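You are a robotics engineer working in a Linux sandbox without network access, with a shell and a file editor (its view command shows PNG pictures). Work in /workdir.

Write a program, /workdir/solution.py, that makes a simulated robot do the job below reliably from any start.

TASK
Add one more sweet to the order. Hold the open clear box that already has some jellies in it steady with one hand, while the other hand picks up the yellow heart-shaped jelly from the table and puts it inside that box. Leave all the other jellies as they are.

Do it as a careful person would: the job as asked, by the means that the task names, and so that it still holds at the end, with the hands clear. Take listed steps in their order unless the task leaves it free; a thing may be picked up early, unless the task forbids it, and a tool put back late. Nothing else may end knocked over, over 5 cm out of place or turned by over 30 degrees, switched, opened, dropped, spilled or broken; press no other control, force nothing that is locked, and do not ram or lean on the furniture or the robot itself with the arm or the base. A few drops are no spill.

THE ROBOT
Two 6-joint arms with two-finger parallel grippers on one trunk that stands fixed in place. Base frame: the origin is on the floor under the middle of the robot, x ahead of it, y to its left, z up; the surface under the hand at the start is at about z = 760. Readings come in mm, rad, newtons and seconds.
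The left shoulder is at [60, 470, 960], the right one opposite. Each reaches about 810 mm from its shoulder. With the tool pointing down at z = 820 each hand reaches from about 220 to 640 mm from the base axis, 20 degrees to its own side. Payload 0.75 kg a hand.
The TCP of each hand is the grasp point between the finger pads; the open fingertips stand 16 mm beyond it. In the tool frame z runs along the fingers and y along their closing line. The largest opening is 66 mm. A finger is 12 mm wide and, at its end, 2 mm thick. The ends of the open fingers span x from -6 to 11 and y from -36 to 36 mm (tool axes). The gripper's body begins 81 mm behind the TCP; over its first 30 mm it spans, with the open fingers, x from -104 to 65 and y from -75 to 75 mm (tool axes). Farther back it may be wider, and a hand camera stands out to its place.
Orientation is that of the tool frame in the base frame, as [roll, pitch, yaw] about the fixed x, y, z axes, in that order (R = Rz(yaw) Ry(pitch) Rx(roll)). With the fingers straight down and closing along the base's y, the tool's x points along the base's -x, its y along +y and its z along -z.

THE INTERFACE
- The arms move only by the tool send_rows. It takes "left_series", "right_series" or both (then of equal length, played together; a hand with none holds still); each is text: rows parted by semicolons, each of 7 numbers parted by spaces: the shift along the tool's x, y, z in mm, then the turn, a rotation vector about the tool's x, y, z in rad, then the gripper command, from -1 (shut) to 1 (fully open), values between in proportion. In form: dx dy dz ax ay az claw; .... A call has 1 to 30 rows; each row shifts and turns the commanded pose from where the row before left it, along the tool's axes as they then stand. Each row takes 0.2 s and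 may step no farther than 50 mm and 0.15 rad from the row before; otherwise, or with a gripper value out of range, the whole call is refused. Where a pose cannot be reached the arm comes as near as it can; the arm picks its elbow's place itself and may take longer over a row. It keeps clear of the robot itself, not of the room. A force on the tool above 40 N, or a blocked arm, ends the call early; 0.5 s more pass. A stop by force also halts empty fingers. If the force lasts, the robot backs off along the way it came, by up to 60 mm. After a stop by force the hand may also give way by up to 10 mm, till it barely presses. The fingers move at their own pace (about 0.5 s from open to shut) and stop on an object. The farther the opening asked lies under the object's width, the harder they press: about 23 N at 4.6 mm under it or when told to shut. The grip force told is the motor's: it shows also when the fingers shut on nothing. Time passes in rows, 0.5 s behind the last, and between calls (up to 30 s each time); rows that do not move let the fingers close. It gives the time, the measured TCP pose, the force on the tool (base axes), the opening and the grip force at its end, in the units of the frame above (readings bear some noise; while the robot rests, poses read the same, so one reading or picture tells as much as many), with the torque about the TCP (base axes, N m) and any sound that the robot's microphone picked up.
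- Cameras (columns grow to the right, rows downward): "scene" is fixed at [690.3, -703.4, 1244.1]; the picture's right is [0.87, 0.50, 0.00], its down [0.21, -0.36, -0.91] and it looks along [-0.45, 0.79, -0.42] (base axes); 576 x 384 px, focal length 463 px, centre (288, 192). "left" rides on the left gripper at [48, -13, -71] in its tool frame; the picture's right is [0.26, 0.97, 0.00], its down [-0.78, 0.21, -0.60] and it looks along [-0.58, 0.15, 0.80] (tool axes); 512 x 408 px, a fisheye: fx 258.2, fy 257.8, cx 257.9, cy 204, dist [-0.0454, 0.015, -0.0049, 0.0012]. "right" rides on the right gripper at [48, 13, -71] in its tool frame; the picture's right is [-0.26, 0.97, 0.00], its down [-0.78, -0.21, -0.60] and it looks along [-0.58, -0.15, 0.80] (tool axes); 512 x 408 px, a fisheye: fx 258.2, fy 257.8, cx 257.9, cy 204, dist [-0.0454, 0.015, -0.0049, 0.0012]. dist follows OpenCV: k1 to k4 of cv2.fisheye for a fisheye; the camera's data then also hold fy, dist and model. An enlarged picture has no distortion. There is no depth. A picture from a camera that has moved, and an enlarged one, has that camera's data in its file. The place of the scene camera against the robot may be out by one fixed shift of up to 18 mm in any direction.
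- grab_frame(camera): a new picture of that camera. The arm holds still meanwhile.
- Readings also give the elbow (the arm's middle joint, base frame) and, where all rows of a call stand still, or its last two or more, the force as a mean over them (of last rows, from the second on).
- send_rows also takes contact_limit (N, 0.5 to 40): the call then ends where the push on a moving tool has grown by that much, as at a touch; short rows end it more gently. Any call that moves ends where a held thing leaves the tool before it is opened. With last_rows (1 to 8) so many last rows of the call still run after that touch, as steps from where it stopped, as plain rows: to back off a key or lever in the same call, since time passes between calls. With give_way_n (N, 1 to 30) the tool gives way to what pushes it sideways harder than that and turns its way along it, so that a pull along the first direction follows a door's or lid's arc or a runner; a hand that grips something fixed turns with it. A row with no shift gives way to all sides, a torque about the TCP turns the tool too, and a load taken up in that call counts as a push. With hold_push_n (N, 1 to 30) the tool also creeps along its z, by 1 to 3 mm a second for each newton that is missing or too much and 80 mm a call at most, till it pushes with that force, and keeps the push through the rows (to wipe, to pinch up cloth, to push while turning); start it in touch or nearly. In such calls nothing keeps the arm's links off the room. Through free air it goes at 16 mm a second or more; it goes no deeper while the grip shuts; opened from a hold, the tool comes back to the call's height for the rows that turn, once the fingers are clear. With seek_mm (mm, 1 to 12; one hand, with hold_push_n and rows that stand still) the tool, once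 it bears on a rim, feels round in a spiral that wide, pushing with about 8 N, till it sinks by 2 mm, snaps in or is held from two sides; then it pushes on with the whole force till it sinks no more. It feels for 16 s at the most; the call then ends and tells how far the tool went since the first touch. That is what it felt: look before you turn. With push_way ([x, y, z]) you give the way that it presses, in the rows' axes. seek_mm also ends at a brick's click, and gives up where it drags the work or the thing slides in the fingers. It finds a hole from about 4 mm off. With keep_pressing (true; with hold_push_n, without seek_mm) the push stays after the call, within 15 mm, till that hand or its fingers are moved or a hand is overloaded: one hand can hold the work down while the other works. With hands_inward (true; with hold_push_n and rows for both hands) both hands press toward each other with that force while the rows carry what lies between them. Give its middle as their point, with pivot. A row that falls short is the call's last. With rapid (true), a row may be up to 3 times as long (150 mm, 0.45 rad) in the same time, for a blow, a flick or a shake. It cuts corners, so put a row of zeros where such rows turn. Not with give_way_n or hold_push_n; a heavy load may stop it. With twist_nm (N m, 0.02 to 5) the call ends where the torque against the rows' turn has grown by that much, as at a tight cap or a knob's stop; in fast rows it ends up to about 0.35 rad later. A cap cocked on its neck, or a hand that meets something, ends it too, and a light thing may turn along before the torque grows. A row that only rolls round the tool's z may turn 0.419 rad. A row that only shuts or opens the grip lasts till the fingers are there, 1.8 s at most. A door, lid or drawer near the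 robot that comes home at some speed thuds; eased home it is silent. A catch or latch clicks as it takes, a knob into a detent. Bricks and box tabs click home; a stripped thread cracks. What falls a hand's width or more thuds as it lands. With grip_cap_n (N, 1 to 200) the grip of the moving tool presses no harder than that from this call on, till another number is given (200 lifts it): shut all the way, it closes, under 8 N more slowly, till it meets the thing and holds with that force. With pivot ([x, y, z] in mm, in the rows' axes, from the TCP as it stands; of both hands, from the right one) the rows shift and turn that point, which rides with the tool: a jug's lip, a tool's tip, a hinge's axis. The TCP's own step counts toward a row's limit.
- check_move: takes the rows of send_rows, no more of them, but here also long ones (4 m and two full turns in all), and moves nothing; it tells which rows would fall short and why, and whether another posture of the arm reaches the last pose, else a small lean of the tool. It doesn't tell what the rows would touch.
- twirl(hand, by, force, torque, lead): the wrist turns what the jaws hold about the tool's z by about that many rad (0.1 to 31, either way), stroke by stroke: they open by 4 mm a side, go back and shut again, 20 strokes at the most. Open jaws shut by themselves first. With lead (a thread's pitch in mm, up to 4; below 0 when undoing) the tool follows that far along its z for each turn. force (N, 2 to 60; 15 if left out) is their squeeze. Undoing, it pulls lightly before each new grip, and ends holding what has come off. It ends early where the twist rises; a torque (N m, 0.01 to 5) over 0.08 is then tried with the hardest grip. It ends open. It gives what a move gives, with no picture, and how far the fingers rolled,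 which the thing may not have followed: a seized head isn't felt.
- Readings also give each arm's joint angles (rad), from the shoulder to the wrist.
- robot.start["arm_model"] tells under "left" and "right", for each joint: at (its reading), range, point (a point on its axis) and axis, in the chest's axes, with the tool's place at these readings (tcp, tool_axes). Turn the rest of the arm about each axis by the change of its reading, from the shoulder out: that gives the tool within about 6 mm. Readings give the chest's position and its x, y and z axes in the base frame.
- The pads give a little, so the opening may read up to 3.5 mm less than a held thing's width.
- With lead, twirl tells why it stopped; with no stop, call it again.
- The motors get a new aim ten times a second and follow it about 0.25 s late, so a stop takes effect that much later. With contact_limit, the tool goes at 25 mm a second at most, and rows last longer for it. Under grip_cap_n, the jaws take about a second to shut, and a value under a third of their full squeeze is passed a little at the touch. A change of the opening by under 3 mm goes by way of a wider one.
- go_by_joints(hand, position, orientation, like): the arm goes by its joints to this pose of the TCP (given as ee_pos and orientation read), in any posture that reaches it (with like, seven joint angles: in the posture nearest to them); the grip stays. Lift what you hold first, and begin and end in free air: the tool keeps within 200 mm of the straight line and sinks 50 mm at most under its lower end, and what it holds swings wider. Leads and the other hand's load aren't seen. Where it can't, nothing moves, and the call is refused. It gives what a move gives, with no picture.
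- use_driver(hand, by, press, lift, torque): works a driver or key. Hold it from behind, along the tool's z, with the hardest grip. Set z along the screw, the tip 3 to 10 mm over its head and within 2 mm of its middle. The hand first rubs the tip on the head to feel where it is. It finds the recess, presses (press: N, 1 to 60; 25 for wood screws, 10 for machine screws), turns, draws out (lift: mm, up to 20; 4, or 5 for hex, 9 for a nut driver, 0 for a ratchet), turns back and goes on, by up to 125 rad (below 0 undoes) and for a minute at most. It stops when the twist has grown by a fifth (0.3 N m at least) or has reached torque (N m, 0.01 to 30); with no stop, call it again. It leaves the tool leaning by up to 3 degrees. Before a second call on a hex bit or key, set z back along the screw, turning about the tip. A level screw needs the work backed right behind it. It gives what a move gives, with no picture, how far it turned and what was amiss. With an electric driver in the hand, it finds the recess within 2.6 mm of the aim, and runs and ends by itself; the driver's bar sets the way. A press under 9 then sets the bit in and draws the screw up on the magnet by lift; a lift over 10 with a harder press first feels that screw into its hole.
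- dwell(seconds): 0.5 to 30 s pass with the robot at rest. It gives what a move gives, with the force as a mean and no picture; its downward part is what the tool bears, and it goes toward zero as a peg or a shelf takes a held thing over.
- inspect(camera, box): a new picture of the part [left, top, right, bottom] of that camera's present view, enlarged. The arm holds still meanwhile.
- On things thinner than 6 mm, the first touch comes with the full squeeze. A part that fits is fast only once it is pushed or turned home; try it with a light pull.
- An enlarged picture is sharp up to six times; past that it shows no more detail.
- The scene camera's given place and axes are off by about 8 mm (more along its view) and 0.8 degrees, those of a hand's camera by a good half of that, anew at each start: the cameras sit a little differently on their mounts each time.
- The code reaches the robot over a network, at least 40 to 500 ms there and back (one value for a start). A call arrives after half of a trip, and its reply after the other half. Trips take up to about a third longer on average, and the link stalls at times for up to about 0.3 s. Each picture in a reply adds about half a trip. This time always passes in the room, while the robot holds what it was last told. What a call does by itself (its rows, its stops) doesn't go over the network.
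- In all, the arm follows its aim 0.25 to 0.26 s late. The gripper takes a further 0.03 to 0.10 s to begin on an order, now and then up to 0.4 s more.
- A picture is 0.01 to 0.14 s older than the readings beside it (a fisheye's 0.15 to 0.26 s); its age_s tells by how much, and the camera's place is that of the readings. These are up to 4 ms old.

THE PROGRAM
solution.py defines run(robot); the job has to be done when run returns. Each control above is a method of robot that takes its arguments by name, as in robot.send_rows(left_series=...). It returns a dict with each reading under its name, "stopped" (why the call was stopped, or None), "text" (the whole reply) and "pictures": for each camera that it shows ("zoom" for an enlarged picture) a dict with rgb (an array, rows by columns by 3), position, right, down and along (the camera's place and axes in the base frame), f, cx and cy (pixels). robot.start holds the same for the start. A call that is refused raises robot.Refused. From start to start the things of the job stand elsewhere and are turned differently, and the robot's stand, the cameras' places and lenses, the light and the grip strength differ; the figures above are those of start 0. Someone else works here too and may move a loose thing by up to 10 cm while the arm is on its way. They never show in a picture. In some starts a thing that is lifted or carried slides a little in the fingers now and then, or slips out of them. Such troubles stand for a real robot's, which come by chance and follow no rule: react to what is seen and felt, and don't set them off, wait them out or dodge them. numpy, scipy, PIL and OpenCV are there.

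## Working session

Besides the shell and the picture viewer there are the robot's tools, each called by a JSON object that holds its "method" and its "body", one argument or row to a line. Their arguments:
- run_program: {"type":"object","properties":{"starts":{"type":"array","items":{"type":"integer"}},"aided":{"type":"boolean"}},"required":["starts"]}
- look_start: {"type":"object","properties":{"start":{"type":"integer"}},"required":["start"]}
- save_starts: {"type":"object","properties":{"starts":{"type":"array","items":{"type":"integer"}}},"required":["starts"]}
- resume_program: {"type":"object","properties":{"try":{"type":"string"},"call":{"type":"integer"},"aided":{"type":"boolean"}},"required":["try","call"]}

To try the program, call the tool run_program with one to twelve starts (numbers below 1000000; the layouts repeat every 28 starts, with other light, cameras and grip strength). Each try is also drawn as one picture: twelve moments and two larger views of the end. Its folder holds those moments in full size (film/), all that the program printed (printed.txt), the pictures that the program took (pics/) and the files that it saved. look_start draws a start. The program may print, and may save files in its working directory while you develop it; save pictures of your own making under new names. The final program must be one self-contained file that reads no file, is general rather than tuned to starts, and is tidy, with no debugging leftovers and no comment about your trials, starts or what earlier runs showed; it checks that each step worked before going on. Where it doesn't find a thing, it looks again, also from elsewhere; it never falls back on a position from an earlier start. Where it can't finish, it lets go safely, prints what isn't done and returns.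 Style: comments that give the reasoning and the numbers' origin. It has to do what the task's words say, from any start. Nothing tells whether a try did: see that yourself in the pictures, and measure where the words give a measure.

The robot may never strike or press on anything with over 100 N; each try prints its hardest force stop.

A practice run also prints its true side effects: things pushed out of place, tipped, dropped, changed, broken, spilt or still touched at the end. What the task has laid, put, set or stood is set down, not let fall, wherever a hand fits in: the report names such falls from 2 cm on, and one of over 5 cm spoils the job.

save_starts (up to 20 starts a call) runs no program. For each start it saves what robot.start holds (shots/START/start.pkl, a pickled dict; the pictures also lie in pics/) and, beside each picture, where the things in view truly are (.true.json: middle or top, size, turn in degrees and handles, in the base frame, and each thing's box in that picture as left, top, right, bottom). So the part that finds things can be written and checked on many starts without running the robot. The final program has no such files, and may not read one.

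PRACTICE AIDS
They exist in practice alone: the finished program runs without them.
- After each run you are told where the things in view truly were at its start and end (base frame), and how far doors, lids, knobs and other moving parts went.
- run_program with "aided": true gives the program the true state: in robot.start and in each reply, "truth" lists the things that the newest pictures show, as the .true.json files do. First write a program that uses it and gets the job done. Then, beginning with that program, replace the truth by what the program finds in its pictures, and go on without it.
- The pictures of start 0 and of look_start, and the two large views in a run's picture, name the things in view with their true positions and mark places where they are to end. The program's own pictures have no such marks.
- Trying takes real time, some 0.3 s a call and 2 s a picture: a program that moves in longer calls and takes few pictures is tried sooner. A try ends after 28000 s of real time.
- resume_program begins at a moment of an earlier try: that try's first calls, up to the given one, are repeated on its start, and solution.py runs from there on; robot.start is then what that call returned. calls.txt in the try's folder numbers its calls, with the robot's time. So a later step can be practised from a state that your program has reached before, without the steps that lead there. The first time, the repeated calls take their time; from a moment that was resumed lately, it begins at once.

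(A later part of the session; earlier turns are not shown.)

{"method": "run_program", "body": {
  "starts": [41,43,45,47,48,17,18,20,23,26],
  "aided": true
}}

```text
start 41: the program ran to its end; ended at 291 s after 116 calls; force stops 0; side effects: side heart was dropped, not set down; heart jelly was let fall 14 cm into its place; picture: runs/024_start41/film.png
truly, at the start (base frame, mm): order box middle [430.0, -97.0, 808.0], turned 55.0 degrees; heart jelly middle [422.0, 189.0, 769.0]; flower jelly middle [367.0, -116.0, 793.0]; swirl jelly middle [367.0, -116.0, 774.0]; shell jelly middle [451.0, -116.0, 794.0]; daisy jelly middle [435.0, -46.0, 792.0]; flower jelly middle [406.0, -86.0, 772.0]; star jelly middle [413.0, -146.0, 773.0]; heart jelly middle [435.0, -46.0, 772.0]; rose jelly middle [453.0, -117.0, 773.0]; ring jelly middle [457.0, -180.0, 774.0]; dahlia jelly middle [483.0, -74.0, 773.0]; barcode sticker middle [540.0, -145.0, 806.0], turned 62.0 degrees; daisy jelly middle [497.0, -148.0, 772.0]; flower jelly middle [527.0, 79.0, 794.0]; flower jelly middle [528.0, -105.0, 772.0]
truly, at the end (base frame, mm): order box middle [430.0, -96.0, 808.0], turned 54.0 degrees; heart jelly middle [463.0, 42.0, 773.0]; flower jelly middle [367.0, -115.0, 793.0]; star jelly middle [413.0, -145.0, 773.0]; swirl jelly middle [367.0, -115.0, 774.0]; dessert fork middle [425.0, -305.0, 764.0], turned 76.0 degrees; shell jelly middle [452.0, -115.0, 794.0]; ring jelly middle [457.0, -179.0, 774.0]; flower jelly middle [407.0, -85.0, 772.0]; rose jelly middle [453.0, -116.0, 773.0]; daisy jelly middle [498.0, -148.0, 772.0]; barcode sticker middle [540.0, -144.0, 806.0], turned 62.0 degrees; daisy jelly middle [435.0, -45.0, 792.0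]; heart jelly middle [435.0, -45.0, 772.0]; crumpled tissue middle [508.0, -372.0, 772.0]; flower jelly middle [527.0, 79.0, 794.0]
Not done: the heart is not in the box, because it couldn't be picked up and carried over.

start 43: the program ran to its end; ended at 199 s after 81 calls; force stops 0; side effects: none; picture: runs/024_start43/film.png
truly, at the start (base frame, mm): order box middle [430.0, -147.0, 808.0], turned 55.0 degrees; heart jelly middle [378.0, 133.0, 769.0]; flower jelly middle [367.0, -166.0, 793.0]; swirl jelly middle [367.0, -166.0, 774.0]; shell jelly middle [451.0, -166.0, 794.0]; daisy jelly middle [435.0, -96.0, 792.0]; flower jelly middle [406.0, -136.0, 772.0]; star jelly middle [413.0, -196.0, 773.0]; heart jelly middle [435.0, -96.0, 772.0]; rose jelly middle [453.0, -167.0, 773.0]; ring jelly middle [457.0, -230.0, 774.0]; dahlia jelly middle [483.0, -124.0, 773.0]; barcode sticker middle [540.0, -195.0, 806.0], turned 62.0 degrees; daisy jelly middle [497.0, -198.0, 772.0]; flower jelly middle [527.0, 29.0, 794.0]; flower jelly middle [528.0, -155.0, 772.0]
truly, at the end (base frame, mm): order box middle [431.0, -145.0, 808.0], turned 54.0 degrees; heart jelly middle [393.0, -91.0, 772.0]; flower jelly middle [368.0, -163.0, 793.0]; swirl jelly middle [368.0, -164.0, 774.0]; star jelly middle [414.0, -194.0, 773.0]; shell jelly middle [452.0, -164.0, 794.0]; ring jelly middle [458.0, -228.0, 774.0]; flower jelly middle [408.0, -134.0, 772.0]; rose jelly middle [454.0, -165.0, 773.0]; daisy jelly middle [436.0, -94.0, 792.0]; dessert fork middle [425.0, -355.0, 764.0], turned 76.0 degrees; barcode sticker middle [541.0, -193.0, 806.0], turned 61.0 degrees; daisy jelly middle [498.0, -197.0, 772.0]; heart jelly middle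 [436.0, -94.0, 772.0]; dahlia jelly middle [485.0, -122.0, 773.0]; flower jelly middle [529.0, -153.0, 772.0]

start 45: the program ran to its end; ended at 299 s after 162 calls; force stops 0; side effects: side heart was dropped, not set down; heart jelly was let fall 14 cm into its place; picture: runs/024_start45/film.png
truly, at the start (base frame, mm): order box middle [430.0, -97.0, 808.0], turned 55.0 degrees; heart jelly middle [414.0, 118.0, 769.0]; flower jelly middle [367.0, -116.0, 793.0]; shell jelly middle [451.0, -116.0, 794.0]; star jelly middle [413.0, -146.0, 773.0]; swirl jelly middle [367.0, -116.0, 774.0]; ring jelly middle [457.0, -180.0, 774.0]; dessert fork middle [425.0, -305.0, 764.0], turned 76.0 degrees; rose jelly middle [453.0, -117.0, 773.0]; flower jelly middle [406.0, -86.0, 772.0]; barcode sticker middle [540.0, -145.0, 806.0], turned 62.0 degrees; daisy jelly middle [435.0, -46.0, 792.0]; daisy jelly middle [497.0, -148.0, 772.0]; heart jelly middle [435.0, -46.0, 772.0]; dahlia jelly middle [483.0, -74.0, 773.0]; flower jelly middle [528.0, -105.0, 772.0]
truly, at the end (base frame, mm): order box middle [432.0, -94.0, 808.0], turned 54.0 degrees; heart jelly middle [374.0, -14.0, 772.0]; flower jelly middle [369.0, -113.0, 793.0]; star jelly middle [415.0, -143.0, 773.0]; swirl jelly middle [369.0, -113.0, 774.0]; shell jelly middle [453.0, -113.0, 794.0]; dessert fork middle [425.0, -305.0, 764.0], turned 76.0 degrees; ring jelly middle [458.0, -177.0, 774.0]; flower jelly middle [408.0, -83.0, 772.0]; rose jelly middle [455.0, -114.0, 773.0]; daisy jelly middle [499.0, -145.0, 772.0]; barcode sticker middle [542.0, -142.0, 806.0], turned 62.0 degrees; daisy jelly middle [437.0, -43.0, 792.0]; heart jelly middle [437.0, -43.0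, 772.0]; flower jelly middle [527.0, 79.0, 794.0]; dahlia jelly middle [485.0, -71.0, 773.0]
The heart is in the box, but it slipped from the fingers and fell there.

start 47: the program ran to its end; ended at 214 s after 80 calls; force stops 0; side effects: none; picture: runs/024_start47/film.png
truly, at the start (base frame, mm): order box middle [430.0, -47.0, 808.0], turned 55.0 degrees; heart jelly middle [315.0, 195.0, 769.0]; flower jelly middle [367.0, -66.0, 793.0]; shell jelly middle [451.0, -66.0, 794.0]; swirl jelly middle [367.0, -66.0, 774.0]; star jelly middle [413.0, -96.0, 773.0]; daisy jelly middle [435.0, 4.0, 792.0]; flower jelly middle [406.0, -36.0, 772.0]; rose jelly middle [453.0, -67.0, 773.0]; ring jelly middle [457.0, -130.0, 774.0]; heart jelly middle [435.0, 4.0, 772.0]; barcode sticker middle [540.0, -95.0, 806.0], turned 62.0 degrees; dahlia jelly middle [483.0, -24.0, 773.0]; daisy jelly middle [497.0, -98.0, 772.0]; flower jelly middle [528.0, -55.0, 772.0]; dessert fork middle [425.0, -255.0, 764.0], turned 76.0 degrees
truly, at the end (base frame, mm): order box middle [431.0, -46.0, 808.0], turned 55.0 degrees; heart jelly middle [386.0, 17.0, 772.0]; dessert fork middle [425.0, -255.0, 764.0], turned 76.0 degrees; flower jelly middle [368.0, -64.0, 793.0]; star jelly middle [415.0, -94.0, 773.0]; ring jelly middle [459.0, -128.0, 774.0]; swirl jelly middle [368.0, -65.0, 774.0]; shell jelly middle [453.0, -64.0, 794.0]; crumpled tissue middle [508.0, -322.0, 772.0]; flower jelly middle [527.0, 129.0, 794.0]; rose jelly middle [455.0, -65.0, 773.0]; barcode sticker middle [541.0, -93.0, 806.0], turned 62.0 degrees; daisy jelly middle [499.0, -95.0, 772.0]; flower jelly middle [408.0, -34.0, 772.0]; ring jelly middle [527.0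, 128.0, 774.0]; daisy jelly middle [436.0, 6.0, 792.0]

start 48: the program ran to its end; ended at 259 s after 137 calls; force stops 0; side effects: side heart was dropped, not set down; heart jelly was let fall 12 cm into its place; picture: runs/024_start48/film.png
truly, at the start (base frame, mm): order box middle [430.0, -47.0, 808.0], turned 55.0 degrees; heart jelly middle [353.0, 167.0, 769.0]; flower jelly middle [367.0, -66.0, 793.0]; swirl jelly middle [367.0, -66.0, 774.0]; star jelly middle [413.0, -96.0, 773.0]; shell jelly middle [451.0, -66.0, 794.0]; ring jelly middle [457.0, -130.0, 774.0]; flower jelly middle [406.0, -36.0, 772.0]; rose jelly middle [453.0, -67.0, 773.0]; daisy jelly middle [435.0, 4.0, 792.0]; dessert fork middle [425.0, -255.0, 764.0], turned 76.0 degrees; barcode sticker middle [540.0, -95.0, 806.0], turned 62.0 degrees; daisy jelly middle [497.0, -98.0, 772.0]; heart jelly middle [435.0, 4.0, 772.0]; flower jelly middle [527.0, 129.0, 794.0]; dahlia jelly middle [483.0, -24.0, 773.0]
truly, at the end (base frame, mm): order box middle [430.0, -47.0, 808.0], turned 54.0 degrees; heart jelly middle [382.0, 48.0, 776.0]; dessert fork middle [425.0, -255.0, 764.0], turned 76.0 degrees; flower jelly middle [367.0, -65.0, 793.0]; ring jelly middle [457.0, -130.0, 774.0]; star jelly middle [413.0, -96.0, 773.0]; shell jelly middle [451.0, -66.0, 794.0]; swirl jelly middle [367.0, -66.0, 774.0]; flower jelly middle [527.0, 129.0, 794.0]; crumpled tissue middle [508.0, -322.0, 772.0]; rose jelly middle [453.0, -67.0, 773.0]; barcode sticker middle [540.0, -95.0, 806.0], turned 62.0 degrees; daisy jelly middle [497.0, -99.0, 772.0]; flower jelly middle [407.0, -36.0, 772.0]; ring jelly middle [527.0, 128.0, 774.0]; order box lid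 middle [619.0, 124.0, 870.0], turned 118.0 degrees
The heart is in the box, but it slipped from the fingers and fell there.

start 17: the program ran to its end; ended at 363 s after 162 calls; force stops 0; side effects: side heart was dropped, not set down; heart jelly was let fall 14 cm into its place; picture: runs/024_start17/film.png
truly, at the start (base frame, mm): order box middle [430.0, -97.0, 808.0], turned 55.0 degrees; heart jelly middle [414.0, 118.0, 769.0]; daisy jelly middle [435.0, -46.0, 792.0]; flower jelly middle [367.0, -116.0, 793.0]; flower jelly middle [527.0, 79.0, 794.0]; heart jelly middle [435.0, -46.0, 772.0]; ring jelly middle [527.0, 78.0, 774.0]; order box lid middle [619.0, 74.0, 870.0], turned 118.0 degrees; shell jelly middle [545.0, 25.0, 794.0]; swirl jelly middle [367.0, -116.0, 774.0]; flower jelly middle [406.0, -86.0, 772.0]; shell jelly middle [451.0, -116.0, 794.0]; box lid middle [621.0, 69.0, 858.0], turned 116.0 degrees; star jelly middle [413.0, -146.0, 773.0]; dahlia jelly middle [576.0, 99.0, 795.0]; ring jelly middle [545.0, 25.0, 774.0]
truly, at the end (base frame, mm): order box middle [431.0, -95.0, 808.0], turned 54.0 degrees; heart jelly middle [389.0, -16.0, 772.0]; flower jelly middle [368.0, -113.0, 793.0]; star jelly middle [414.0, -144.0, 773.0]; swirl jelly middle [368.0, -114.0, 774.0]; shell jelly middle [452.0, -114.0, 794.0]; dessert fork middle [425.0, -305.0, 764.0], turned 76.0 degrees; ring jelly middle [458.0, -178.0, 774.0]; flower jelly middle [408.0, -84.0, 772.0]; rose jelly middle [454.0, -115.0, 773.0]; barcode sticker middle [541.0, -143.0, 806.0], turned 62.0 degrees; daisy jelly middle [498.0, -147.0, 772.0]; daisy jelly middle [436.0, -44.0, 792.0]; heart jelly middle [436.0, -44.0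, 772.0]; dahlia jelly middle [484.0, -72.0, 773.0]; crumpled tissue middle [508.0, -372.0, 772.0]
The heart is in the box, but it slipped from the fingers and fell there.

start 18: the program ran to its end; ended at 297 s after 145 calls; force stops 0; side effects: side heart was dropped, not set down; heart jelly was let fall 12 cm into its place; picture: runs/024_start18/film.png
truly, at the start (base frame, mm): order box middle [430.0, -47.0, 808.0], turned 55.0 degrees; heart jelly middle [425.0, 149.0, 769.0]; flower jelly middle [367.0, -66.0, 793.0]; swirl jelly middle [367.0, -66.0, 774.0]; star jelly middle [413.0, -96.0, 773.0]; shell jelly middle [451.0, -66.0, 794.0]; ring jelly middle [457.0, -130.0, 774.0]; daisy jelly middle [435.0, 4.0, 792.0]; flower jelly middle [406.0, -36.0, 772.0]; rose jelly middle [453.0, -67.0, 773.0]; dessert fork middle [425.0, -255.0, 764.0], turned 76.0 degrees; flower jelly middle [527.0, 129.0, 794.0]; heart jelly middle [435.0, 4.0, 772.0]; barcode sticker middle [540.0, -95.0, 806.0], turned 62.0 degrees; daisy jelly middle [497.0, -98.0, 772.0]; ring jelly middle [527.0, 128.0, 774.0]
truly, at the end (base frame, mm): order box middle [430.0, -47.0, 808.0], turned 55.0 degrees; heart jelly middle [337.0, -30.0, 780.0]; dessert fork middle [425.0, -255.0, 764.0], turned 76.0 degrees; flower jelly middle [364.0, -69.0, 793.0]; star jelly middle [413.0, -96.0, 773.0]; ring jelly middle [456.0, -130.0, 774.0]; swirl jelly middle [366.0, -67.0, 774.0]; shell jelly middle [451.0, -66.0, 794.0]; flower jelly middle [527.0, 129.0, 794.0]; rose jelly middle [453.0, -67.0, 773.0]; crumpled tissue middle [508.0, -322.0, 772.0]; flower jelly middle [406.0, -36.0, 772.0]; daisy jelly middle [497.0, -98.0, 772.0]; barcode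 sticker middle [540.0, -94.0, 806.0], turned 62.0 degrees; ring jelly middle [527.0, 128.0, 774.0]; order box lid middle [619.0, 124.0, 870.0], turned 118.0 degrees
The heart is in the box, but it slipped from the fingers and fell there.

start 20: the program ran to its end; ended at 71 s after 26 calls; force stops 0; side effects: none; picture: runs/024_start20/film.png
truly, at the start (base frame, mm): order box middle [430.0, -47.0, 808.0], turned 55.0 degrees; heart jelly middle [353.0, 167.0, 769.0]; flower jelly middle [367.0, -66.0, 793.0]; shell jelly middle [451.0, -66.0, 794.0]; swirl jelly middle [367.0, -66.0, 774.0]; star jelly middle [413.0, -96.0, 773.0]; flower jelly middle [406.0, -36.0, 772.0]; daisy jelly middle [435.0, 4.0, 792.0]; rose jelly middle [453.0, -67.0, 773.0]; ring jelly middle [457.0, -130.0, 774.0]; heart jelly middle [435.0, 4.0, 772.0]; barcode sticker middle [540.0, -95.0, 806.0], turned 62.0 degrees; daisy jelly middle [497.0, -98.0, 772.0]; dahlia jelly middle [483.0, -24.0, 773.0]; flower jelly middle [528.0, -55.0, 772.0]; dessert fork middle [425.0, -255.0, 764.0], turned 76.0 degrees
truly, at the end (base frame, mm): order box middle [429.0, -49.0, 808.0], turned 54.0 degrees; heart jelly middle [353.0, 167.0, 769.0]; dessert fork middle [425.0, -255.0, 764.0], turned 76.0 degrees; flower jelly middle [366.0, -67.0, 793.0]; ring jelly middle [456.0, -132.0, 774.0]; star jelly middle [412.0, -98.0, 773.0]; shell jelly middle [451.0, -68.0, 794.0]; swirl jelly middle [366.0, -68.0, 774.0]; flower jelly middle [527.0, 129.0, 794.0]; crumpled tissue middle [508.0, -322.0, 772.0]; barcode sticker middle [539.0, -98.0, 806.0], turned 61.0 degrees; rose jelly middle [453.0, -69.0, 773.0]; daisy jelly middle [497.0, -101.0, 772.0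]; flower jelly middle [406.0, -38.0, 772.0]; ring jelly middle [527.0, 128.0, 774.0]; order box lid middle [619.0, 124.0, 870.0], turned 118.0 degrees
Not done: the heart is not in the box, because the box has no free floor for it.

start 23: the program ran to its end; ended at 243 s after 98 calls; force stops 0; side effects: none; picture: runs/024_start23/film.png
truly, at the start (base frame, mm): order box middle [430.0, -47.0, 808.0], turned 55.0 degrees; heart jelly middle [412.0, 184.0, 769.0]; flower jelly middle [367.0, -66.0, 793.0]; swirl jelly middle [367.0, -66.0, 774.0]; star jelly middle [413.0, -96.0, 773.0]; shell jelly middle [451.0, -66.0, 794.0]; flower jelly middle [406.0, -36.0, 772.0]; ring jelly middle [457.0, -130.0, 774.0]; rose jelly middle [453.0, -67.0, 773.0]; daisy jelly middle [435.0, 4.0, 792.0]; dessert fork middle [425.0, -255.0, 764.0], turned 76.0 degrees; daisy jelly middle [497.0, -98.0, 772.0]; heart jelly middle [435.0, 4.0, 772.0]; barcode sticker middle [540.0, -95.0, 806.0], turned 62.0 degrees; dahlia jelly middle [483.0, -24.0, 773.0]; flower jelly middle [528.0, -55.0, 772.0]
truly, at the end (base frame, mm): order box middle [430.0, -47.0, 808.0], turned 55.0 degrees; heart jelly middle [382.0, 15.0, 772.0]; dessert fork middle [425.0, -255.0, 764.0], turned 76.0 degrees; flower jelly middle [367.0, -65.0, 793.0]; star jelly middle [413.0, -96.0, 773.0]; ring jelly middle [457.0, -130.0, 774.0]; swirl jelly middle [367.0, -66.0, 774.0]; shell jelly middle [451.0, -65.0, 794.0]; flower jelly middle [527.0, 129.0, 794.0]; crumpled tissue middle [508.0, -322.0, 772.0]; rose jelly middle [453.0, -66.0, 773.0]; barcode sticker middle [540.0, -94.0, 806.0], turned 62.0 degrees; daisy jelly middle [497.0, -98.0, 772.0]; flower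 jelly middle [407.0, -35.0, 772.0]; ring jelly middle [527.0, 128.0, 774.0]; order box lid middle [618.0, 125.0, 870.0], turned 118.0 degrees

start 26: the program ran to its end; ended at 210 s after 84 calls; force stops 0; side effects: none; picture: runs/024_start26/film.png
truly, at the start (base frame, mm): order box middle [480.0, -47.0, 808.0], turned 55.0 degrees; heart jelly middle [386.0, 186.0, 769.0]; flower jelly middle [417.0, -66.0, 793.0]; swirl jelly middle [417.0, -66.0, 774.0]; star jelly middle [463.0, -96.0, 773.0]; shell jelly middle [501.0, -66.0, 794.0]; daisy jelly middle [485.0, 4.0, 792.0]; flower jelly middle [456.0, -36.0, 772.0]; ring jelly middle [507.0, -130.0, 774.0]; heart jelly middle [485.0, 4.0, 772.0]; rose jelly middle [503.0, -67.0, 773.0]; dessert fork middle [475.0, -255.0, 764.0], turned 76.0 degrees; flower jelly middle [577.0, 129.0, 794.0]; daisy jelly middle [547.0, -98.0, 772.0]; barcode sticker middle [590.0, -95.0, 806.0], turned 62.0 degrees; dahlia jelly middle [533.0, -24.0, 773.0]
truly, at the end (base frame, mm): order box middle [481.0, -48.0, 808.0], turned 54.0 degrees; heart jelly middle [440.0, 16.0, 772.0]; flower jelly middle [417.0, -67.0, 793.0]; dessert fork middle [475.0, -255.0, 764.0], turned 76.0 degrees; star jelly middle [462.0, -99.0, 773.0]; swirl jelly middle [417.0, -67.0, 774.0]; ring jelly middle [505.0, -134.0, 774.0]; shell jelly middle [501.0, -68.0, 793.0]; flower jelly middle [456.0, -38.0, 772.0]; rose jelly middle [503.0, -69.0, 773.0]; crumpled tissue middle [558.0, -322.0, 772.0]; flower jelly middle [577.0, 129.0, 794.0]; daisy jelly middle [546.0, -102.0, 772.0]; daisy jelly middle [485.0, 3.0, 792.0]; barcode sticker middle [591.0, -96.0, 806.0], turned 61.0 degrees; ring jelly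 middle [577.0, 128.0, 774.0]
```

```bash
cd /workdir && ls && ls runs/024_start20 runs/024_start20/pics && cat runs/024_start20/dbg.txt && cat runs/024_start20/printed.txt
```

```text
dev
pics
runs
shots
solution.py
src
src_v1
src_v2
src_v3
start0
viz
runs/024_start20:
calls.txt
dbg.txt
film
film.png
log.pkl
pics
printed.txt
solution.py

runs/024_start20/pics:
000_left.json
000_left.png
000_right.json
000_right.png
000_scene.json
000_scene.png
003_right.json
003_right.png
006_right.json
006_right.png
009_right.json
009_right.png
011_right.json
011_right.png
014_right.json
014_right.png
016_right.json
016_right.png
027_left.json
027_left.png
[0] mount left [-3.1  7.6  4.8] 0.97
[0] mount right [ 2.6 -1.2 -0.1] 0.97
[1]  go left [ 340.   235.2 1030. ] [1.4 1.  0.1] reach 455.9 66.0
[2] box [420.3 -58.3 765.6] [53.4 -3.   1.4] 0.85 0.97
[2] box [418.5   5.2 764.2] [143.2  -0.1   0.7] 0.77 0.62
[2] box [468.4 -47.4 758.6] [143.   -1.9   1.3] 0.73 0.56
[2] box [387.7 -46.6 764.2] [143.4  -1.1   0.3] 0.85 0.39
[2] box [ 360.4 -398.5  756.2] [-10.2  -3.6  -2. ] 0.92 0.16
[2] free [420.3 -58.3 765.6] 0.42
[3]  go right [ 389.8  -64.2 1069.3] [ 0.   1.2 -2.1] reach 589.1 66.0
[4] box [421.9 -55.9 765.6] [53.2 -2.8  1.2] 0.81 0.96
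[4] box [370.  -24.4 764.8] [53.1 -3.2  2. ] 0.69 0.67
[4] box [ 363.1 -121.1  763.4] [53.8 -3.8  3.3] 0.9 0.21
[4] box [452.8  -3.4 763.8] [53.8 -2.5  1.9] 0.69 0.27
[4] box [498.9 -63.2 760.4] [76.4 -3.   1.5] 0.84 0.18
[4] free [421.9 -55.9 765.6] 0.4
[5]  go right [ 413.2 -159.3  986.6] [-1.7 -1.2 -4.5] reach 518.7 66.0
[6] box [423.1 -55.3 763.7] [53.1 -2.5  1.7] 0.4 1.0
[7]  go right [ 414.3 -158.7  919.7] [1.3 1.3 7.3] reach 500.6 66.0
[8] box [423.8 -54.5 762.4] [52.9 -2.4  1.8] 0.31 0.97
[9]  go right [ 414.6 -157.9  883.4] [ 0.1  0.4 -0.6] reach 487.0 66.0
[10] box [424.  -54.4 762.3] [52.8 -2.4  1.8] 0.23 1.0
[11]  go right [ 414.6 -157.7  853.3] [-1.3 -1.6 -0.2] reach 479.8 66.0
[12] box [424.1 -54.2 762.2] [52.8 -2.5  1.9] 0.22 0.96
[13] fingers right 20.0
[14] fingers right 9.0
[19]  go left [ 398.1   -7.1 1054.3] [-2.1 -0.8 -3.3] reach 586.8 66.0
[20] box [430.2 -43.7 767.8] [54.7  1.4 -0.6] 0.77 0.78
[20] box [376.5  -9.6 768.1] [54.8  1.2 -0.1] 0.9 0.41
[20] box [457.4 -40.7 754. ] [53.3 -2.3 -2.5] 0.81 0.41
[20] box [411.9   4.7 754.4] [54.1 -0.1 -1.5] 0.85 0.28
[20] box [ 361.3 -114.1  762.2] [31.7  1.1 -0.3] 0.88 0.09
[20] free [430.2 -43.7 767.8] 0.44
[23]  go left [ 340.   235.2 1030. ] [ 2.2 -0.8  2.2] reach 456.9 66.0
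[24] fingers right 45.8
[25]  go right [ 412.5 -159.7  920. ] [-0.6 -0.4 -5.1] reach 497.6 45.8
[26]  go right [ 340.  -234.8 1030. ] [ 1.8 -0.8  5.5] reach 456.1 45.8
Not done: the heart is not in the box, because the box has no free floor for it.
```

```bash
cd /workdir && cat src/a_head.py src/b_vision.py
```

```text
"""Put the yellow heart jelly into the open order box while the other hand holds the box.

The right hand pinches a long wall of the box; the left hand takes the heart from the table
and sets it down on a free patch of the box's floor. The pose readings are off by degrees, so
each hand steers by its own camera: outlines of known size are fitted to the pictures, which
gives the place of a thing against that hand's fingertips. Units are mm, rad and N.
"""
import cv2
import numpy as np
from scipy import ndimage
from scipy.interpolate import CubicSpline
from scipy.optimize import least_squares
from scipy.spatial.transform import Rotation

TABLE = 760.0  # height of the table top, from the robot's description
UP = np.array([0.0, 0.0, 1.0])

# Shapes of the things, measured in calibrated pictures. A thing's place is (x, y, z, yaw) of
# the middle of its foot; the box's own x runs across it and its y along it.
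RIM_OUTER = (92.0, 123.0, 32.5)  # half width, half length, corner radius
RIM_INNER = (87.0, 118.0, 35.0)
BOX_FOOT = (79.0, 110.0, 22.0)
RIM_TOP, RIM_SKIRT, FLOOR_TOP = 95.0, 86.0, 3.0  # heights over the table
STACK_TOP = 48.0  # two jellies on each other, the highest that the box holds
LID_TOP = 112.0  # the lidded boxes, the tallest things on the table
HEART_RADIUS = CubicSpline(  # against the angle from the heart's point
    np.radians([0, 7, 15, 30, 50, 70, 90, 110, 130, 150, 165, 180]),
    [22.6, 21.3, 18.8, 16.8, 16.6, 18.1, 20.8, 22.5, 22.1, 19.9, 17.3, 15.2], bc_type="clamped")
FINGER = np.array([  # sections in tool axes: z, least and most x, least and most y from the pad
    [-72, -18, 20, 8, 31], [-54, -29, 28, 6, 31], [-42, -25, 27, 5, 31], [-30, -20, 17, 4, 28],
    [16, -3, 8, 0, 2]])


class Unfinished(Exception):
    """A step failed for good; the text says why."""


# ---------------------------------------------------------------- geometry

def turn(rotvec):
    return Rotation.from_rotvec(rotvec).as_matrix()


def length(vectors):
    return np.linalg.norm(vectors, axis=-1)


def unit(vectors):
    return vectors / (length(vectors)[..., None] + 1e-9)


def wrap(angle):
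    return (angle + np.pi) % (2 * np.pi) - np.pi


def to_base(place, points):
    return np.asarray(points, float) @ turn(place[3] * UP).T + place[:3]


def to_local(place, points):
    return (points - place[:3]) @ turn(place[3] * UP)


def lattice(half_x, half_y, step, z):
    """Points of a level grid round the origin, indexed [y, x] like a picture."""
    x, y = np.meshgrid(*(np.arange(-half, half + 0.1, step) for half in (half_x, half_y)))
    return np.stack([x, y, np.full_like(x, z)], -1)


def box_ring(shape, z):
    """Points round a rounded rectangle, anticlockwise; on the box about 6 mm apart."""
    half_x, half_y, radius = shape
    arc = (np.arange(8) + 0.5) * np.pi / 16
    quarter = np.r_[half_x + 1j * (half_y - radius) * (np.arange(14) + 0.5) / 14,
                    half_x - radius + 1j * (half_y - radius) + radius * np.exp(1j * arc),
                    (half_x - radius) * (np.arange(9, 0, -1) - 0.5) / 9 + 1j * half_y]
    half = np.r_[quarter, -quarter[::-1].conj()]
    loop = np.r_[half, -half]
    return np.c_[loop.real, loop.imag, np.full(len(loop), z)]


def heart_ring(z, inset):
    """Points round the heart, anticlockwise, with its point along x."""
    angle = np.radians(np.arange(-178, 180, 4))
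    radius = HEART_RADIUS(abs(angle)) - inset
    return np.c_[radius * np.cos(angle), radius * np.sin(angle), np.full(len(angle), z)]


def finger_points(gap, side):
    """Points along the four long edges of one wedge-shaped finger, in tool axes."""
    z = np.linspace(16, -72, 17)
    rear, front, pad, back = (np.interp(z, FINGER[:, 0], column) for column in FINGER.T[1:])
    edges = [np.c_[x, side * (gap / 2 + y), z] for x in (rear, front) for y in (pad, back)]
    return np.stack(edges, 1)


# ---------------------------------------------------------------- pictures

def blur(image, sigma):
    return cv2.GaussianBlur(image.astype(np.float32), (0, 0), sigma)


def disc(radius):
    return cv2.getStructuringElement(cv2.MORPH_ELLIPSE, (2 * radius + 1, 2 * radius + 1))


def patches(mask, radius):
    """What is left of a mask without the parts too thin for a disc of this radius."""
    return cv2.morphologyEx(mask.astype(np.uint8), cv2.MORPH_OPEN, disc(radius), borderValue=0) > 0


def gradient(image):
    """The slope of an image as complex numbers; none where it is unseen."""
    down, right = np.gradient(image, axis=(0, 1))
    return np.nan_to_num(right + 1j * down)


class View:
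    """A picture of a hand's camera, placed by that arm's corrected readings."""

    def __init__(self, picture, arm):
        self.lens = picture
        self.rgb = blur(np.asarray(picture["rgb"]), 0.8)  # takes out the grain
        axes = np.array([picture["right"], picture["down"], picture["along"]], float).T
        self.axes = Rotation.from_matrix(axes).as_matrix()
        self.origin = picture["position"] + arm.read_axes @ arm.mount
        self.wrist, self.tilt = arm.wrist, arm.tilt
        # Neither the fingers nor the black corners outside a fisheye's circle show the room.
        hidden = np.zeros(self.rgb.shape[:2], np.uint8)
        if "dist" in picture:
            row, column = np.indices(hidden.shape)
            hidden[np.hypot(column - picture["cx"], row - picture["cy"]) > picture["f"]] = 1
        for side in (-1, 1):
            points = finger_points(arm.gap, side) @ arm.read_axes.T + arm.read_tcp
            pixels = self.project(points, np.zeros(3)).astype(np.int32)
            for piece in np.hstack([pixels[:-1], pixels[1:]]):
                cv2.fillConvexPoly(hidden, cv2.convexHull(piece), 1)
        self.hidden = cv2.dilate(hidden, disc(4)) > 0

    def project(self, points, tilt=None):
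        """The pixels of points in the base frame, were the hand so tilted against its readings."""
        tilt = self.tilt if tilt is None else tilt
        ray = ((points - self.wrist) @ turn(tilt) + self.wrist - self.origin) @ self.axes
        lens, off = self.lens, length(ray[..., :2]) + 1e-9
        if "dist" in lens:
            angle = np.arctan2(off, ray[..., 2])
            scale = angle * np.polyval([*lens["dist"][::-1], 1], angle ** 2) / off
        else:
            scale = 1 / np.maximum(ray[..., 2], 0.2 * off)
        focal = [lens["f"], lens.get("fy", lens["f"])]
        return ray[..., :2] * scale[..., None] * focal + [lens["cx"], lens["cy"]]

    def sample(self, image, pixels):
        """The image's values at a 2-D array of pixels; NaN where the room isn't seen."""
        image = image.astype(np.float32)
        image[self.hidden] = np.nan
        return cv2.remap(image, pixels.astype(np.float32), None, cv2.INTER_LINEAR,
                         borderValue=[np.nan] * 4)

    def colours(self, grid, tilt=None):
        """The colours seen at a grid of points: a top view, true to scale at the grid's height."""
        return self.sample(self.rgb, self.project(grid, tilt))

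    def silhouette(self, rings, place, tilt=None):
        """Pixels and outward normals of a thing's outline: the envelope of a few level rings."""
        pixels = self.project(to_base(place, rings), tilt)
        along = unit(np.roll(pixels[0], -1, 0) - np.roll(pixels[0], 1, 0))
        normals = np.c_[-along[:, 1], along[:, 0]]
        outermost = (pixels * normals).sum(2).argmax(0)
        return pixels[outermost, np.arange(len(normals))], normals


def snap(view, image, contrast, outline, guess, spread, windows, noise):
    """Fit an outline to the edges of an image, searching ever narrower windows (pixels).

    outline(x) gives pixels and normals. contrast(inside, outside) rates an edge; from 1 on it
    counts. spread is the uncertainty of the guess and noise that of an edge. Returns x, the
    share of the outline that is in view, and the share of that which lies on an edge.
    """
    x = np.array(guess, float)
    for window in windows:
        pixels, normals = outline(x)
        steps = np.arange(-window - 1, window + 1.1, 0.25)
        profile = view.sample(image, pixels[:, None] + steps[:, None] * normals[:, None])
        strength = contrast(profile[:, :-8], profile[:, 8:])  # across two pixels
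        seen = np.isfinite(strength[:, strength.shape[1] // 2])
        strength = np.nan_to_num(strength)
        found = seen & (strength.max(1) > 1)
        edges = pixels + steps[4:-4][strength.argmax(1), None] * normals

        def misses(y):
            return ((outline(y)[0] - edges) * normals).sum(1)[found] / noise

        def residuals(y):
            miss, soft = misses(y), max(0.5, window / noise / 4)  # stray edges: Cauchy loss
            return np.r_[np.sign(miss) * soft * np.sqrt(np.log1p((miss / soft) ** 2)),
                         (y - guess) / spread]

        x = least_squares(residuals, x, x_scale=spread, max_nfev=12).x
    return x, seen.mean(), (abs(misses(x)) < 0.5).sum() / max(seen.sum(), 1)


def best_matches(top, grid, faint, ring, yaws, count, weight=1.0):
    """The places where a ring best follows the edges of a top view (rows, columns, channels).

    Squaring a complex slope makes it blind to the edge's sign. Edges well over the strength
    `faint` all count alike, so that a few harsh ones can't outvote a whole outline.
    """
    squares = (gradient(top) ** 2).sum(2)
    field = squares / (np.sqrt(abs(squares)) + faint) ** 2
    parts = [(part, blur(part(field), 1.2)) for part in (np.real, np.imag)]
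    loop = (ring[:, 0] + 1j * ring[:, 1]) / (grid[0, 1, 0] - grid[0, 0, 0])
    normals = 1j * (np.roll(loop, -1) - np.roll(loop, 1))
    half = int(abs(loop).max()) + 1
    scores = np.zeros((len(yaws), *field.shape))
    for score, spin in zip(scores, np.exp(1j * yaws)):
        cells = np.round(loop * spin) + half * (1 + 1j)
        kernel = np.zeros((2 * half + 1, 2 * half + 1), complex)
        np.add.at(kernel, (cells.imag.astype(int), cells.real.astype(int)),
                  (normals / abs(normals) * spin) ** 2)
        for part, image in parts:
            score += cv2.filter2D(image, -1, part(kernel).copy(), borderType=cv2.BORDER_CONSTANT)
    scores *= weight
    highest = ndimage.maximum_filter(scores, (5, 9, 9), mode="wrap")
    peaks = np.argwhere((scores == highest) & (scores > 0))
    peaks = peaks[np.argsort(-scores[tuple(peaks.T)])[:count]]
    return [np.array([*grid[row, column, :2], TABLE, yaws[k]]) for k, row, column in peaks]


def calibrate_mount(arm, picture):
    """(shift, agreement): the camera's shift on its mount, from where it sees the fingertips."""
    view = View(picture, arm)
    view.hidden[:] = False
    # Outer edge, end and inner edge of a fingertip, with y counted from its pad.
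    edges = np.array([[[7.5, 1.6, 16], [11.6, 10.4, -4]], [[-2.5, 0, 16], [7.5, 0, 16]],
                      [[-14.1, 3, -20], [-2.5, 0, 16]]]) + [0, arm.gap / 2, 0]
    edges = np.vstack([edges, edges[:, ::-1] * [1, -1, 1]])
    share = np.linspace(0.15, 0.85, 10)[:, None, None]
    points = edges[:, 0] + share * (edges[:, 1] - edges[:, 0])

    def outline(shift):
        pixels = view.project((points - shift) @ arm.read_axes.T + arm.read_tcp, np.zeros(3))
        along = unit(np.gradient(pixels, axis=0)).reshape(-1, 2)
        return pixels.reshape(-1, 2), np.c_[along[:, 1], -along[:, 0]]

    def contrast(inside, outside):  # the fingers are dark
        return (outside - inside) * (inside < 130) / 8

    # Started from several sides, one of the fits keeps off the edges in the background.
    guesses = np.vstack([np.zeros(3), 6 * np.eye(3), -6 * np.eye(3)])
    fits = [snap(view, view.rgb.max(2), contrast, outline, guess, np.full(3, 8.0),
                 (25, 15, 8, 4, 3), 2.0) for guess in guesses]
    shift, _, agreement = max(fits, key=lambda fit: fit[2])
    dbg('mount', arm.side, shift, agreement)
    return shift, agreement


# ---------------------------------------------------------------- the box

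BOX_RINGS = np.array([box_ring(RIM_OUTER, RIM_TOP - 0.5), box_ring(RIM_OUTER, RIM_SKIRT),
                      box_ring(BOX_FOOT, 1.0)])
FLOOR_STEP = 2
FLOOR_GRID = lattice(80, 110, FLOOR_STEP, 12.0)  # at half a jelly's height


def fit_rim(view, guess, rough):
    """(place, tilt, agreement) from the box's rim, or None. The box stands level, so its rim
    also shows the tilt of the hand against its readings."""
    def outline(x):
        return view.silhouette(BOX_RINGS, x[:4], [x[4], x[5], 0])

    def contrast(inside, outside):  # the milky rim is bluer than the cloth round it
        return (inside - outside) * (inside > 100) / 12

    # A first fit allows the 6 degrees that readings may be off; later ones only their drift.
    spread = np.array([25, 25, 6, 0.15, 0.06, 0.06] if rough else [3, 3, 3, 0.02, 0.02, 0.02])
    windows = (16, 12, 8, 5, 3, 3) if rough else (20, 12, 6, 3, 3)
    x, seen, agreement = snap(view, view.rgb[..., 2], contrast, outline,
                              np.r_[guess, view.tilt[:2]], spread, windows, 2.0)
    dbg('box', x[:3], np.degrees(x[3:]), seen, agreement)
    # An outline that has caught only two of the four walls agrees by about a half.
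    if agreement < 0.55 or seen < (0.5 if rough else 0.15):
        return None
    return x[:4], np.r_[x[4:], 0], agreement


def floor_picture(view, box, tilt=None):
    return view.colours(to_base(box, FLOOR_GRID), tilt)


def hue_slope(top):
    """How fast the colour changes, whatever the brightness."""
    shade = np.log(top + 20)
    return length(gradient(shade - shade.mean(2, keepdims=True)))


def bare_floor(top):
    """The free cells between the picker's end of the box and the first jellies. The floor is
    pale and smooth, where jellies are coloured, ribbed and over 24 mm wide."""
    shade = np.log(top + 20)
    marks = (length(gradient(shade)) > 0.08) | (hue_slope(top) > 0.04) | (np.ptp(shade, 2) > 0.4)
    marks = cv2.morphologyEx(marks.astype(np.uint8), cv2.MORPH_CLOSE, disc(2))
    free = np.isfinite(top[..., 0]) & ~patches(ndimage.binary_fill_holes(marks), 6)
    return np.minimum.accumulate(free[::-1])[::-1]


def changed_area(before, now):
    """The most mm2 whose colour differs between two floor pictures, in any square of the heart's
    size. Brightness counts only a fifth, so that shadows don't; the two may be a cell apart."""
    shades = np.log([before + 20, now + 20])
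    before, now = shades - 0.8 * shades.mean(3, keepdims=True)
    now -= np.nanmedian(now - before, (0, 1))
    change = np.min([length(now - np.roll(before, (down, right), (0, 1)))
                     for down in (-1, 0, 1) for right in (-1, 0, 1)], 0)
    changed = (change > 0.1) & (FLOOR_GRID[..., 1] > -60)  # the holding hand shows at the far end
    return ndimage.uniform_filter(changed * 42.0 ** 2, 42 // FLOOR_STEP, mode="constant").max()


def find_box(view, expected=None):
    """Search a view for the open box; with an expected place, only near it and so turned."""
    grid = lattice(400, 500, 4, 0.0) + [*view.origin[:2], TABLE + RIM_TOP]
    yaws, allowed = np.radians(np.arange(0, 180, 5)), abs(grid[..., 1]) < 400  # between the arms
    if expected is not None:
        yaws = expected[3] + np.radians(np.arange(-20, 21, 5))
        allowed = length(grid[..., :2] - expected[:2]) < 100
    blue = view.colours(grid)[..., 2:]
    fits = [fit_rim(view, guess, rough=True)
            for guess in best_matches(blue, grid, 10, BOX_RINGS[0], yaws, 5, allowed)]
    for box, tilt, agreement in sorted(filter(None, fits), key=lambda fit: -fit[2]):
        # Jellies mottle some 0.4 of the open box's floor; a lid of one colour leaves under 0.25.
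        floor = floor_picture(view, box, tilt)
        dbg('free', box[:3], (hue_slope(floor) > 0.025).sum() / np.isfinite(floor[..., 0]).sum())
        if (hue_slope(floor) > 0.025).sum() > 0.28 * np.isfinite(floor[..., 0]).sum():
            return box, tilt, agreement
    return None


# ---------------------------------------------------------------- the heart

def heart_features(rgb):
    """Two channels that outline the heart. Its yellow top and its pale lower layers are alike
    in the first, and far from the green cloth; the shading tells it from yellow print."""
    red, green, blue = np.moveaxis(rgb + 10, -1, 0)
    return np.stack([np.log((red + 0.4 * blue) / green), 0.4 * np.log(red + green)], -1)


def yellow(rgb):
    red, green, blue = np.moveaxis(rgb, -1, 0)
    return (red > 0.93 * green) & (red < 1.35 * green) & (blue < 0.75 * green)


def lilac(rgb):
    red, green, blue = np.moveaxis(rgb, -1, 0)
    return (np.minimum(red, blue) > 1.02 * green) & (red < 1.25 * blue)


def white(rgb):
    return rgb.min(-1) > np.maximum(0.75 * rgb.max(-1), 110)


class FlatHeart:
    """The heart lying on a face. It is narrowest, 38 mm, with one pad on a flat flank and one on
    the opposite lobe; a grip is the middle between the pads and the tool's yaw, in its axes."""
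    rings = np.array([heart_ring(1.0, 0.0), heart_ring(15.3, 1.25), heart_ring(19.9, 2.55)])
    grips = [(np.array([-0.8, y, 11.0]), np.radians(yaw))
             for y, yaw in ((-2.9, 135), (2.9, -135), (-2.9, -45), (2.9, 45))]
    yaws = np.radians(np.arange(0, 360, 15))

    def __init__(self, either_face):
        self.either_face = either_face  # whether the white underside may be up

    def candidates(self, view, allowed):
        """Likely places in a wide view; allowed(points) says where to consider."""
        grid = lattice(300, 300, 2, 12.0) + [*view.origin[:2], TABLE]
        top = view.colours(grid)
        share = blur(yellow(top) | (white(top) & self.either_face), 4)
        places = []
        for place in best_matches(heart_features(top), grid, 0.04, self.rings[0], self.yaws, 40,
                                  weight=allowed(grid) * share * (share > 0.3)):
            if all(length(place[:2] - other[:2]) > 30 for other in places):
                places.append(place)
        return places[:4]

    def fit(self, view, guess):
        """The place of a heart within 30 mm of the guess in a close view, or None."""
        grid = lattice(52, 52, 1, 12.0) + guess[:3]
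        features = heart_features(view.rgb)
        per_mm = view.lens["f"] / length(view.origin - guess[:3])
        top = view.sample(blur(features, per_mm / 3), view.project(grid))

        def outline(place):
            return view.silhouette(self.rings, place)

        def contrast(inside, outside):
            return length(inside - outside) / 0.035

        fits = [snap(view, features, contrast, outline, np.array([x, y, guess[2], yaw]),
                     np.array([5, 5, 3, 0.3]), per_mm * np.array([4, 3, 2, 2]), 1.3 * per_mm)
                for x, y, _, yaw in best_matches(top, grid, 0.03, self.rings[0], self.yaws, 4)]
        place, seen, agreement = max(fits, key=lambda fit: fit[1] * fit[2], default=(guess, 0, 0))
        dbg('heart', place[:3], np.degrees(place[3]), seen, agreement, np.array([100*f[2] for f in fits]))
        # The heart's outline agrees by 0.7 and more, print on the cloth by 0.5 at most.
        return place if seen > 0.7 and agreement > 0.6 else None


class StandingHeart:
    """The heart on its edge, as it may land after a slip, with its faces toward its own x. From
    above, its lilac middle layer is then a stripe some 35 mm long, beside the yellow one. It is
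    gripped by its faces, as the camera then looks along the stripe."""
    rings = np.array([box_ring((10, 20, 3), z) for z in (1.0, 30.0)])
    grips = [(11 * UP, yaw) for yaw in np.radians([90, -90])]
    height = 28.0  # of the stripe, on average

    def stripes(self, view, middle, radius):
        """(place, width) of each lilac stripe of about that length which a view shows whole."""
        grid = lattice(radius, radius, 1, self.height) + middle
        top = view.colours(grid)
        labels, _ = ndimage.label(patches(lilac(top), 1))
        cut_off = labels[~ndimage.binary_erosion(np.isfinite(top[..., 0]), iterations=2)]
        for label in np.setdiff1d(np.flatnonzero(np.bincount(labels.ravel()) > 80), [0, *cut_off]):
            points = grid[labels == label][:, :2]
            variances, directions = np.linalg.eigh(np.cov(points.T))
            width, extent = np.sqrt(12 * variances)  # the sides of a rectangle so spread
            if width < 22 and 18 < extent < 55:
                yield np.r_[points.mean(0), middle[2], np.arctan2(*directions[::-1, 0])], width

    def candidates(self, view, allowed):
        for place, width in self.stripes(view, [*view.origin[:2], TABLE], 250):
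            beside = to_base(place, lattice(1, 12, 2, self.height) * [width / 2 + 3, 1, 1])
            if allowed(place[:3]) and yellow(view.colours(beside)).mean(0).max() > 0.5:
                yield place

    def fit(self, view, guess):
        for place, _ in self.stripes(view, guess[:3], 60):
            if length(place[:2] - guess[:2]) < 25:
                place[3] = guess[3] + wrap(2 * (place[3] - guess[3])) / 2  # either way round
                dbg('band', place[:2], np.degrees(place[3]))
                return place
        return None
```

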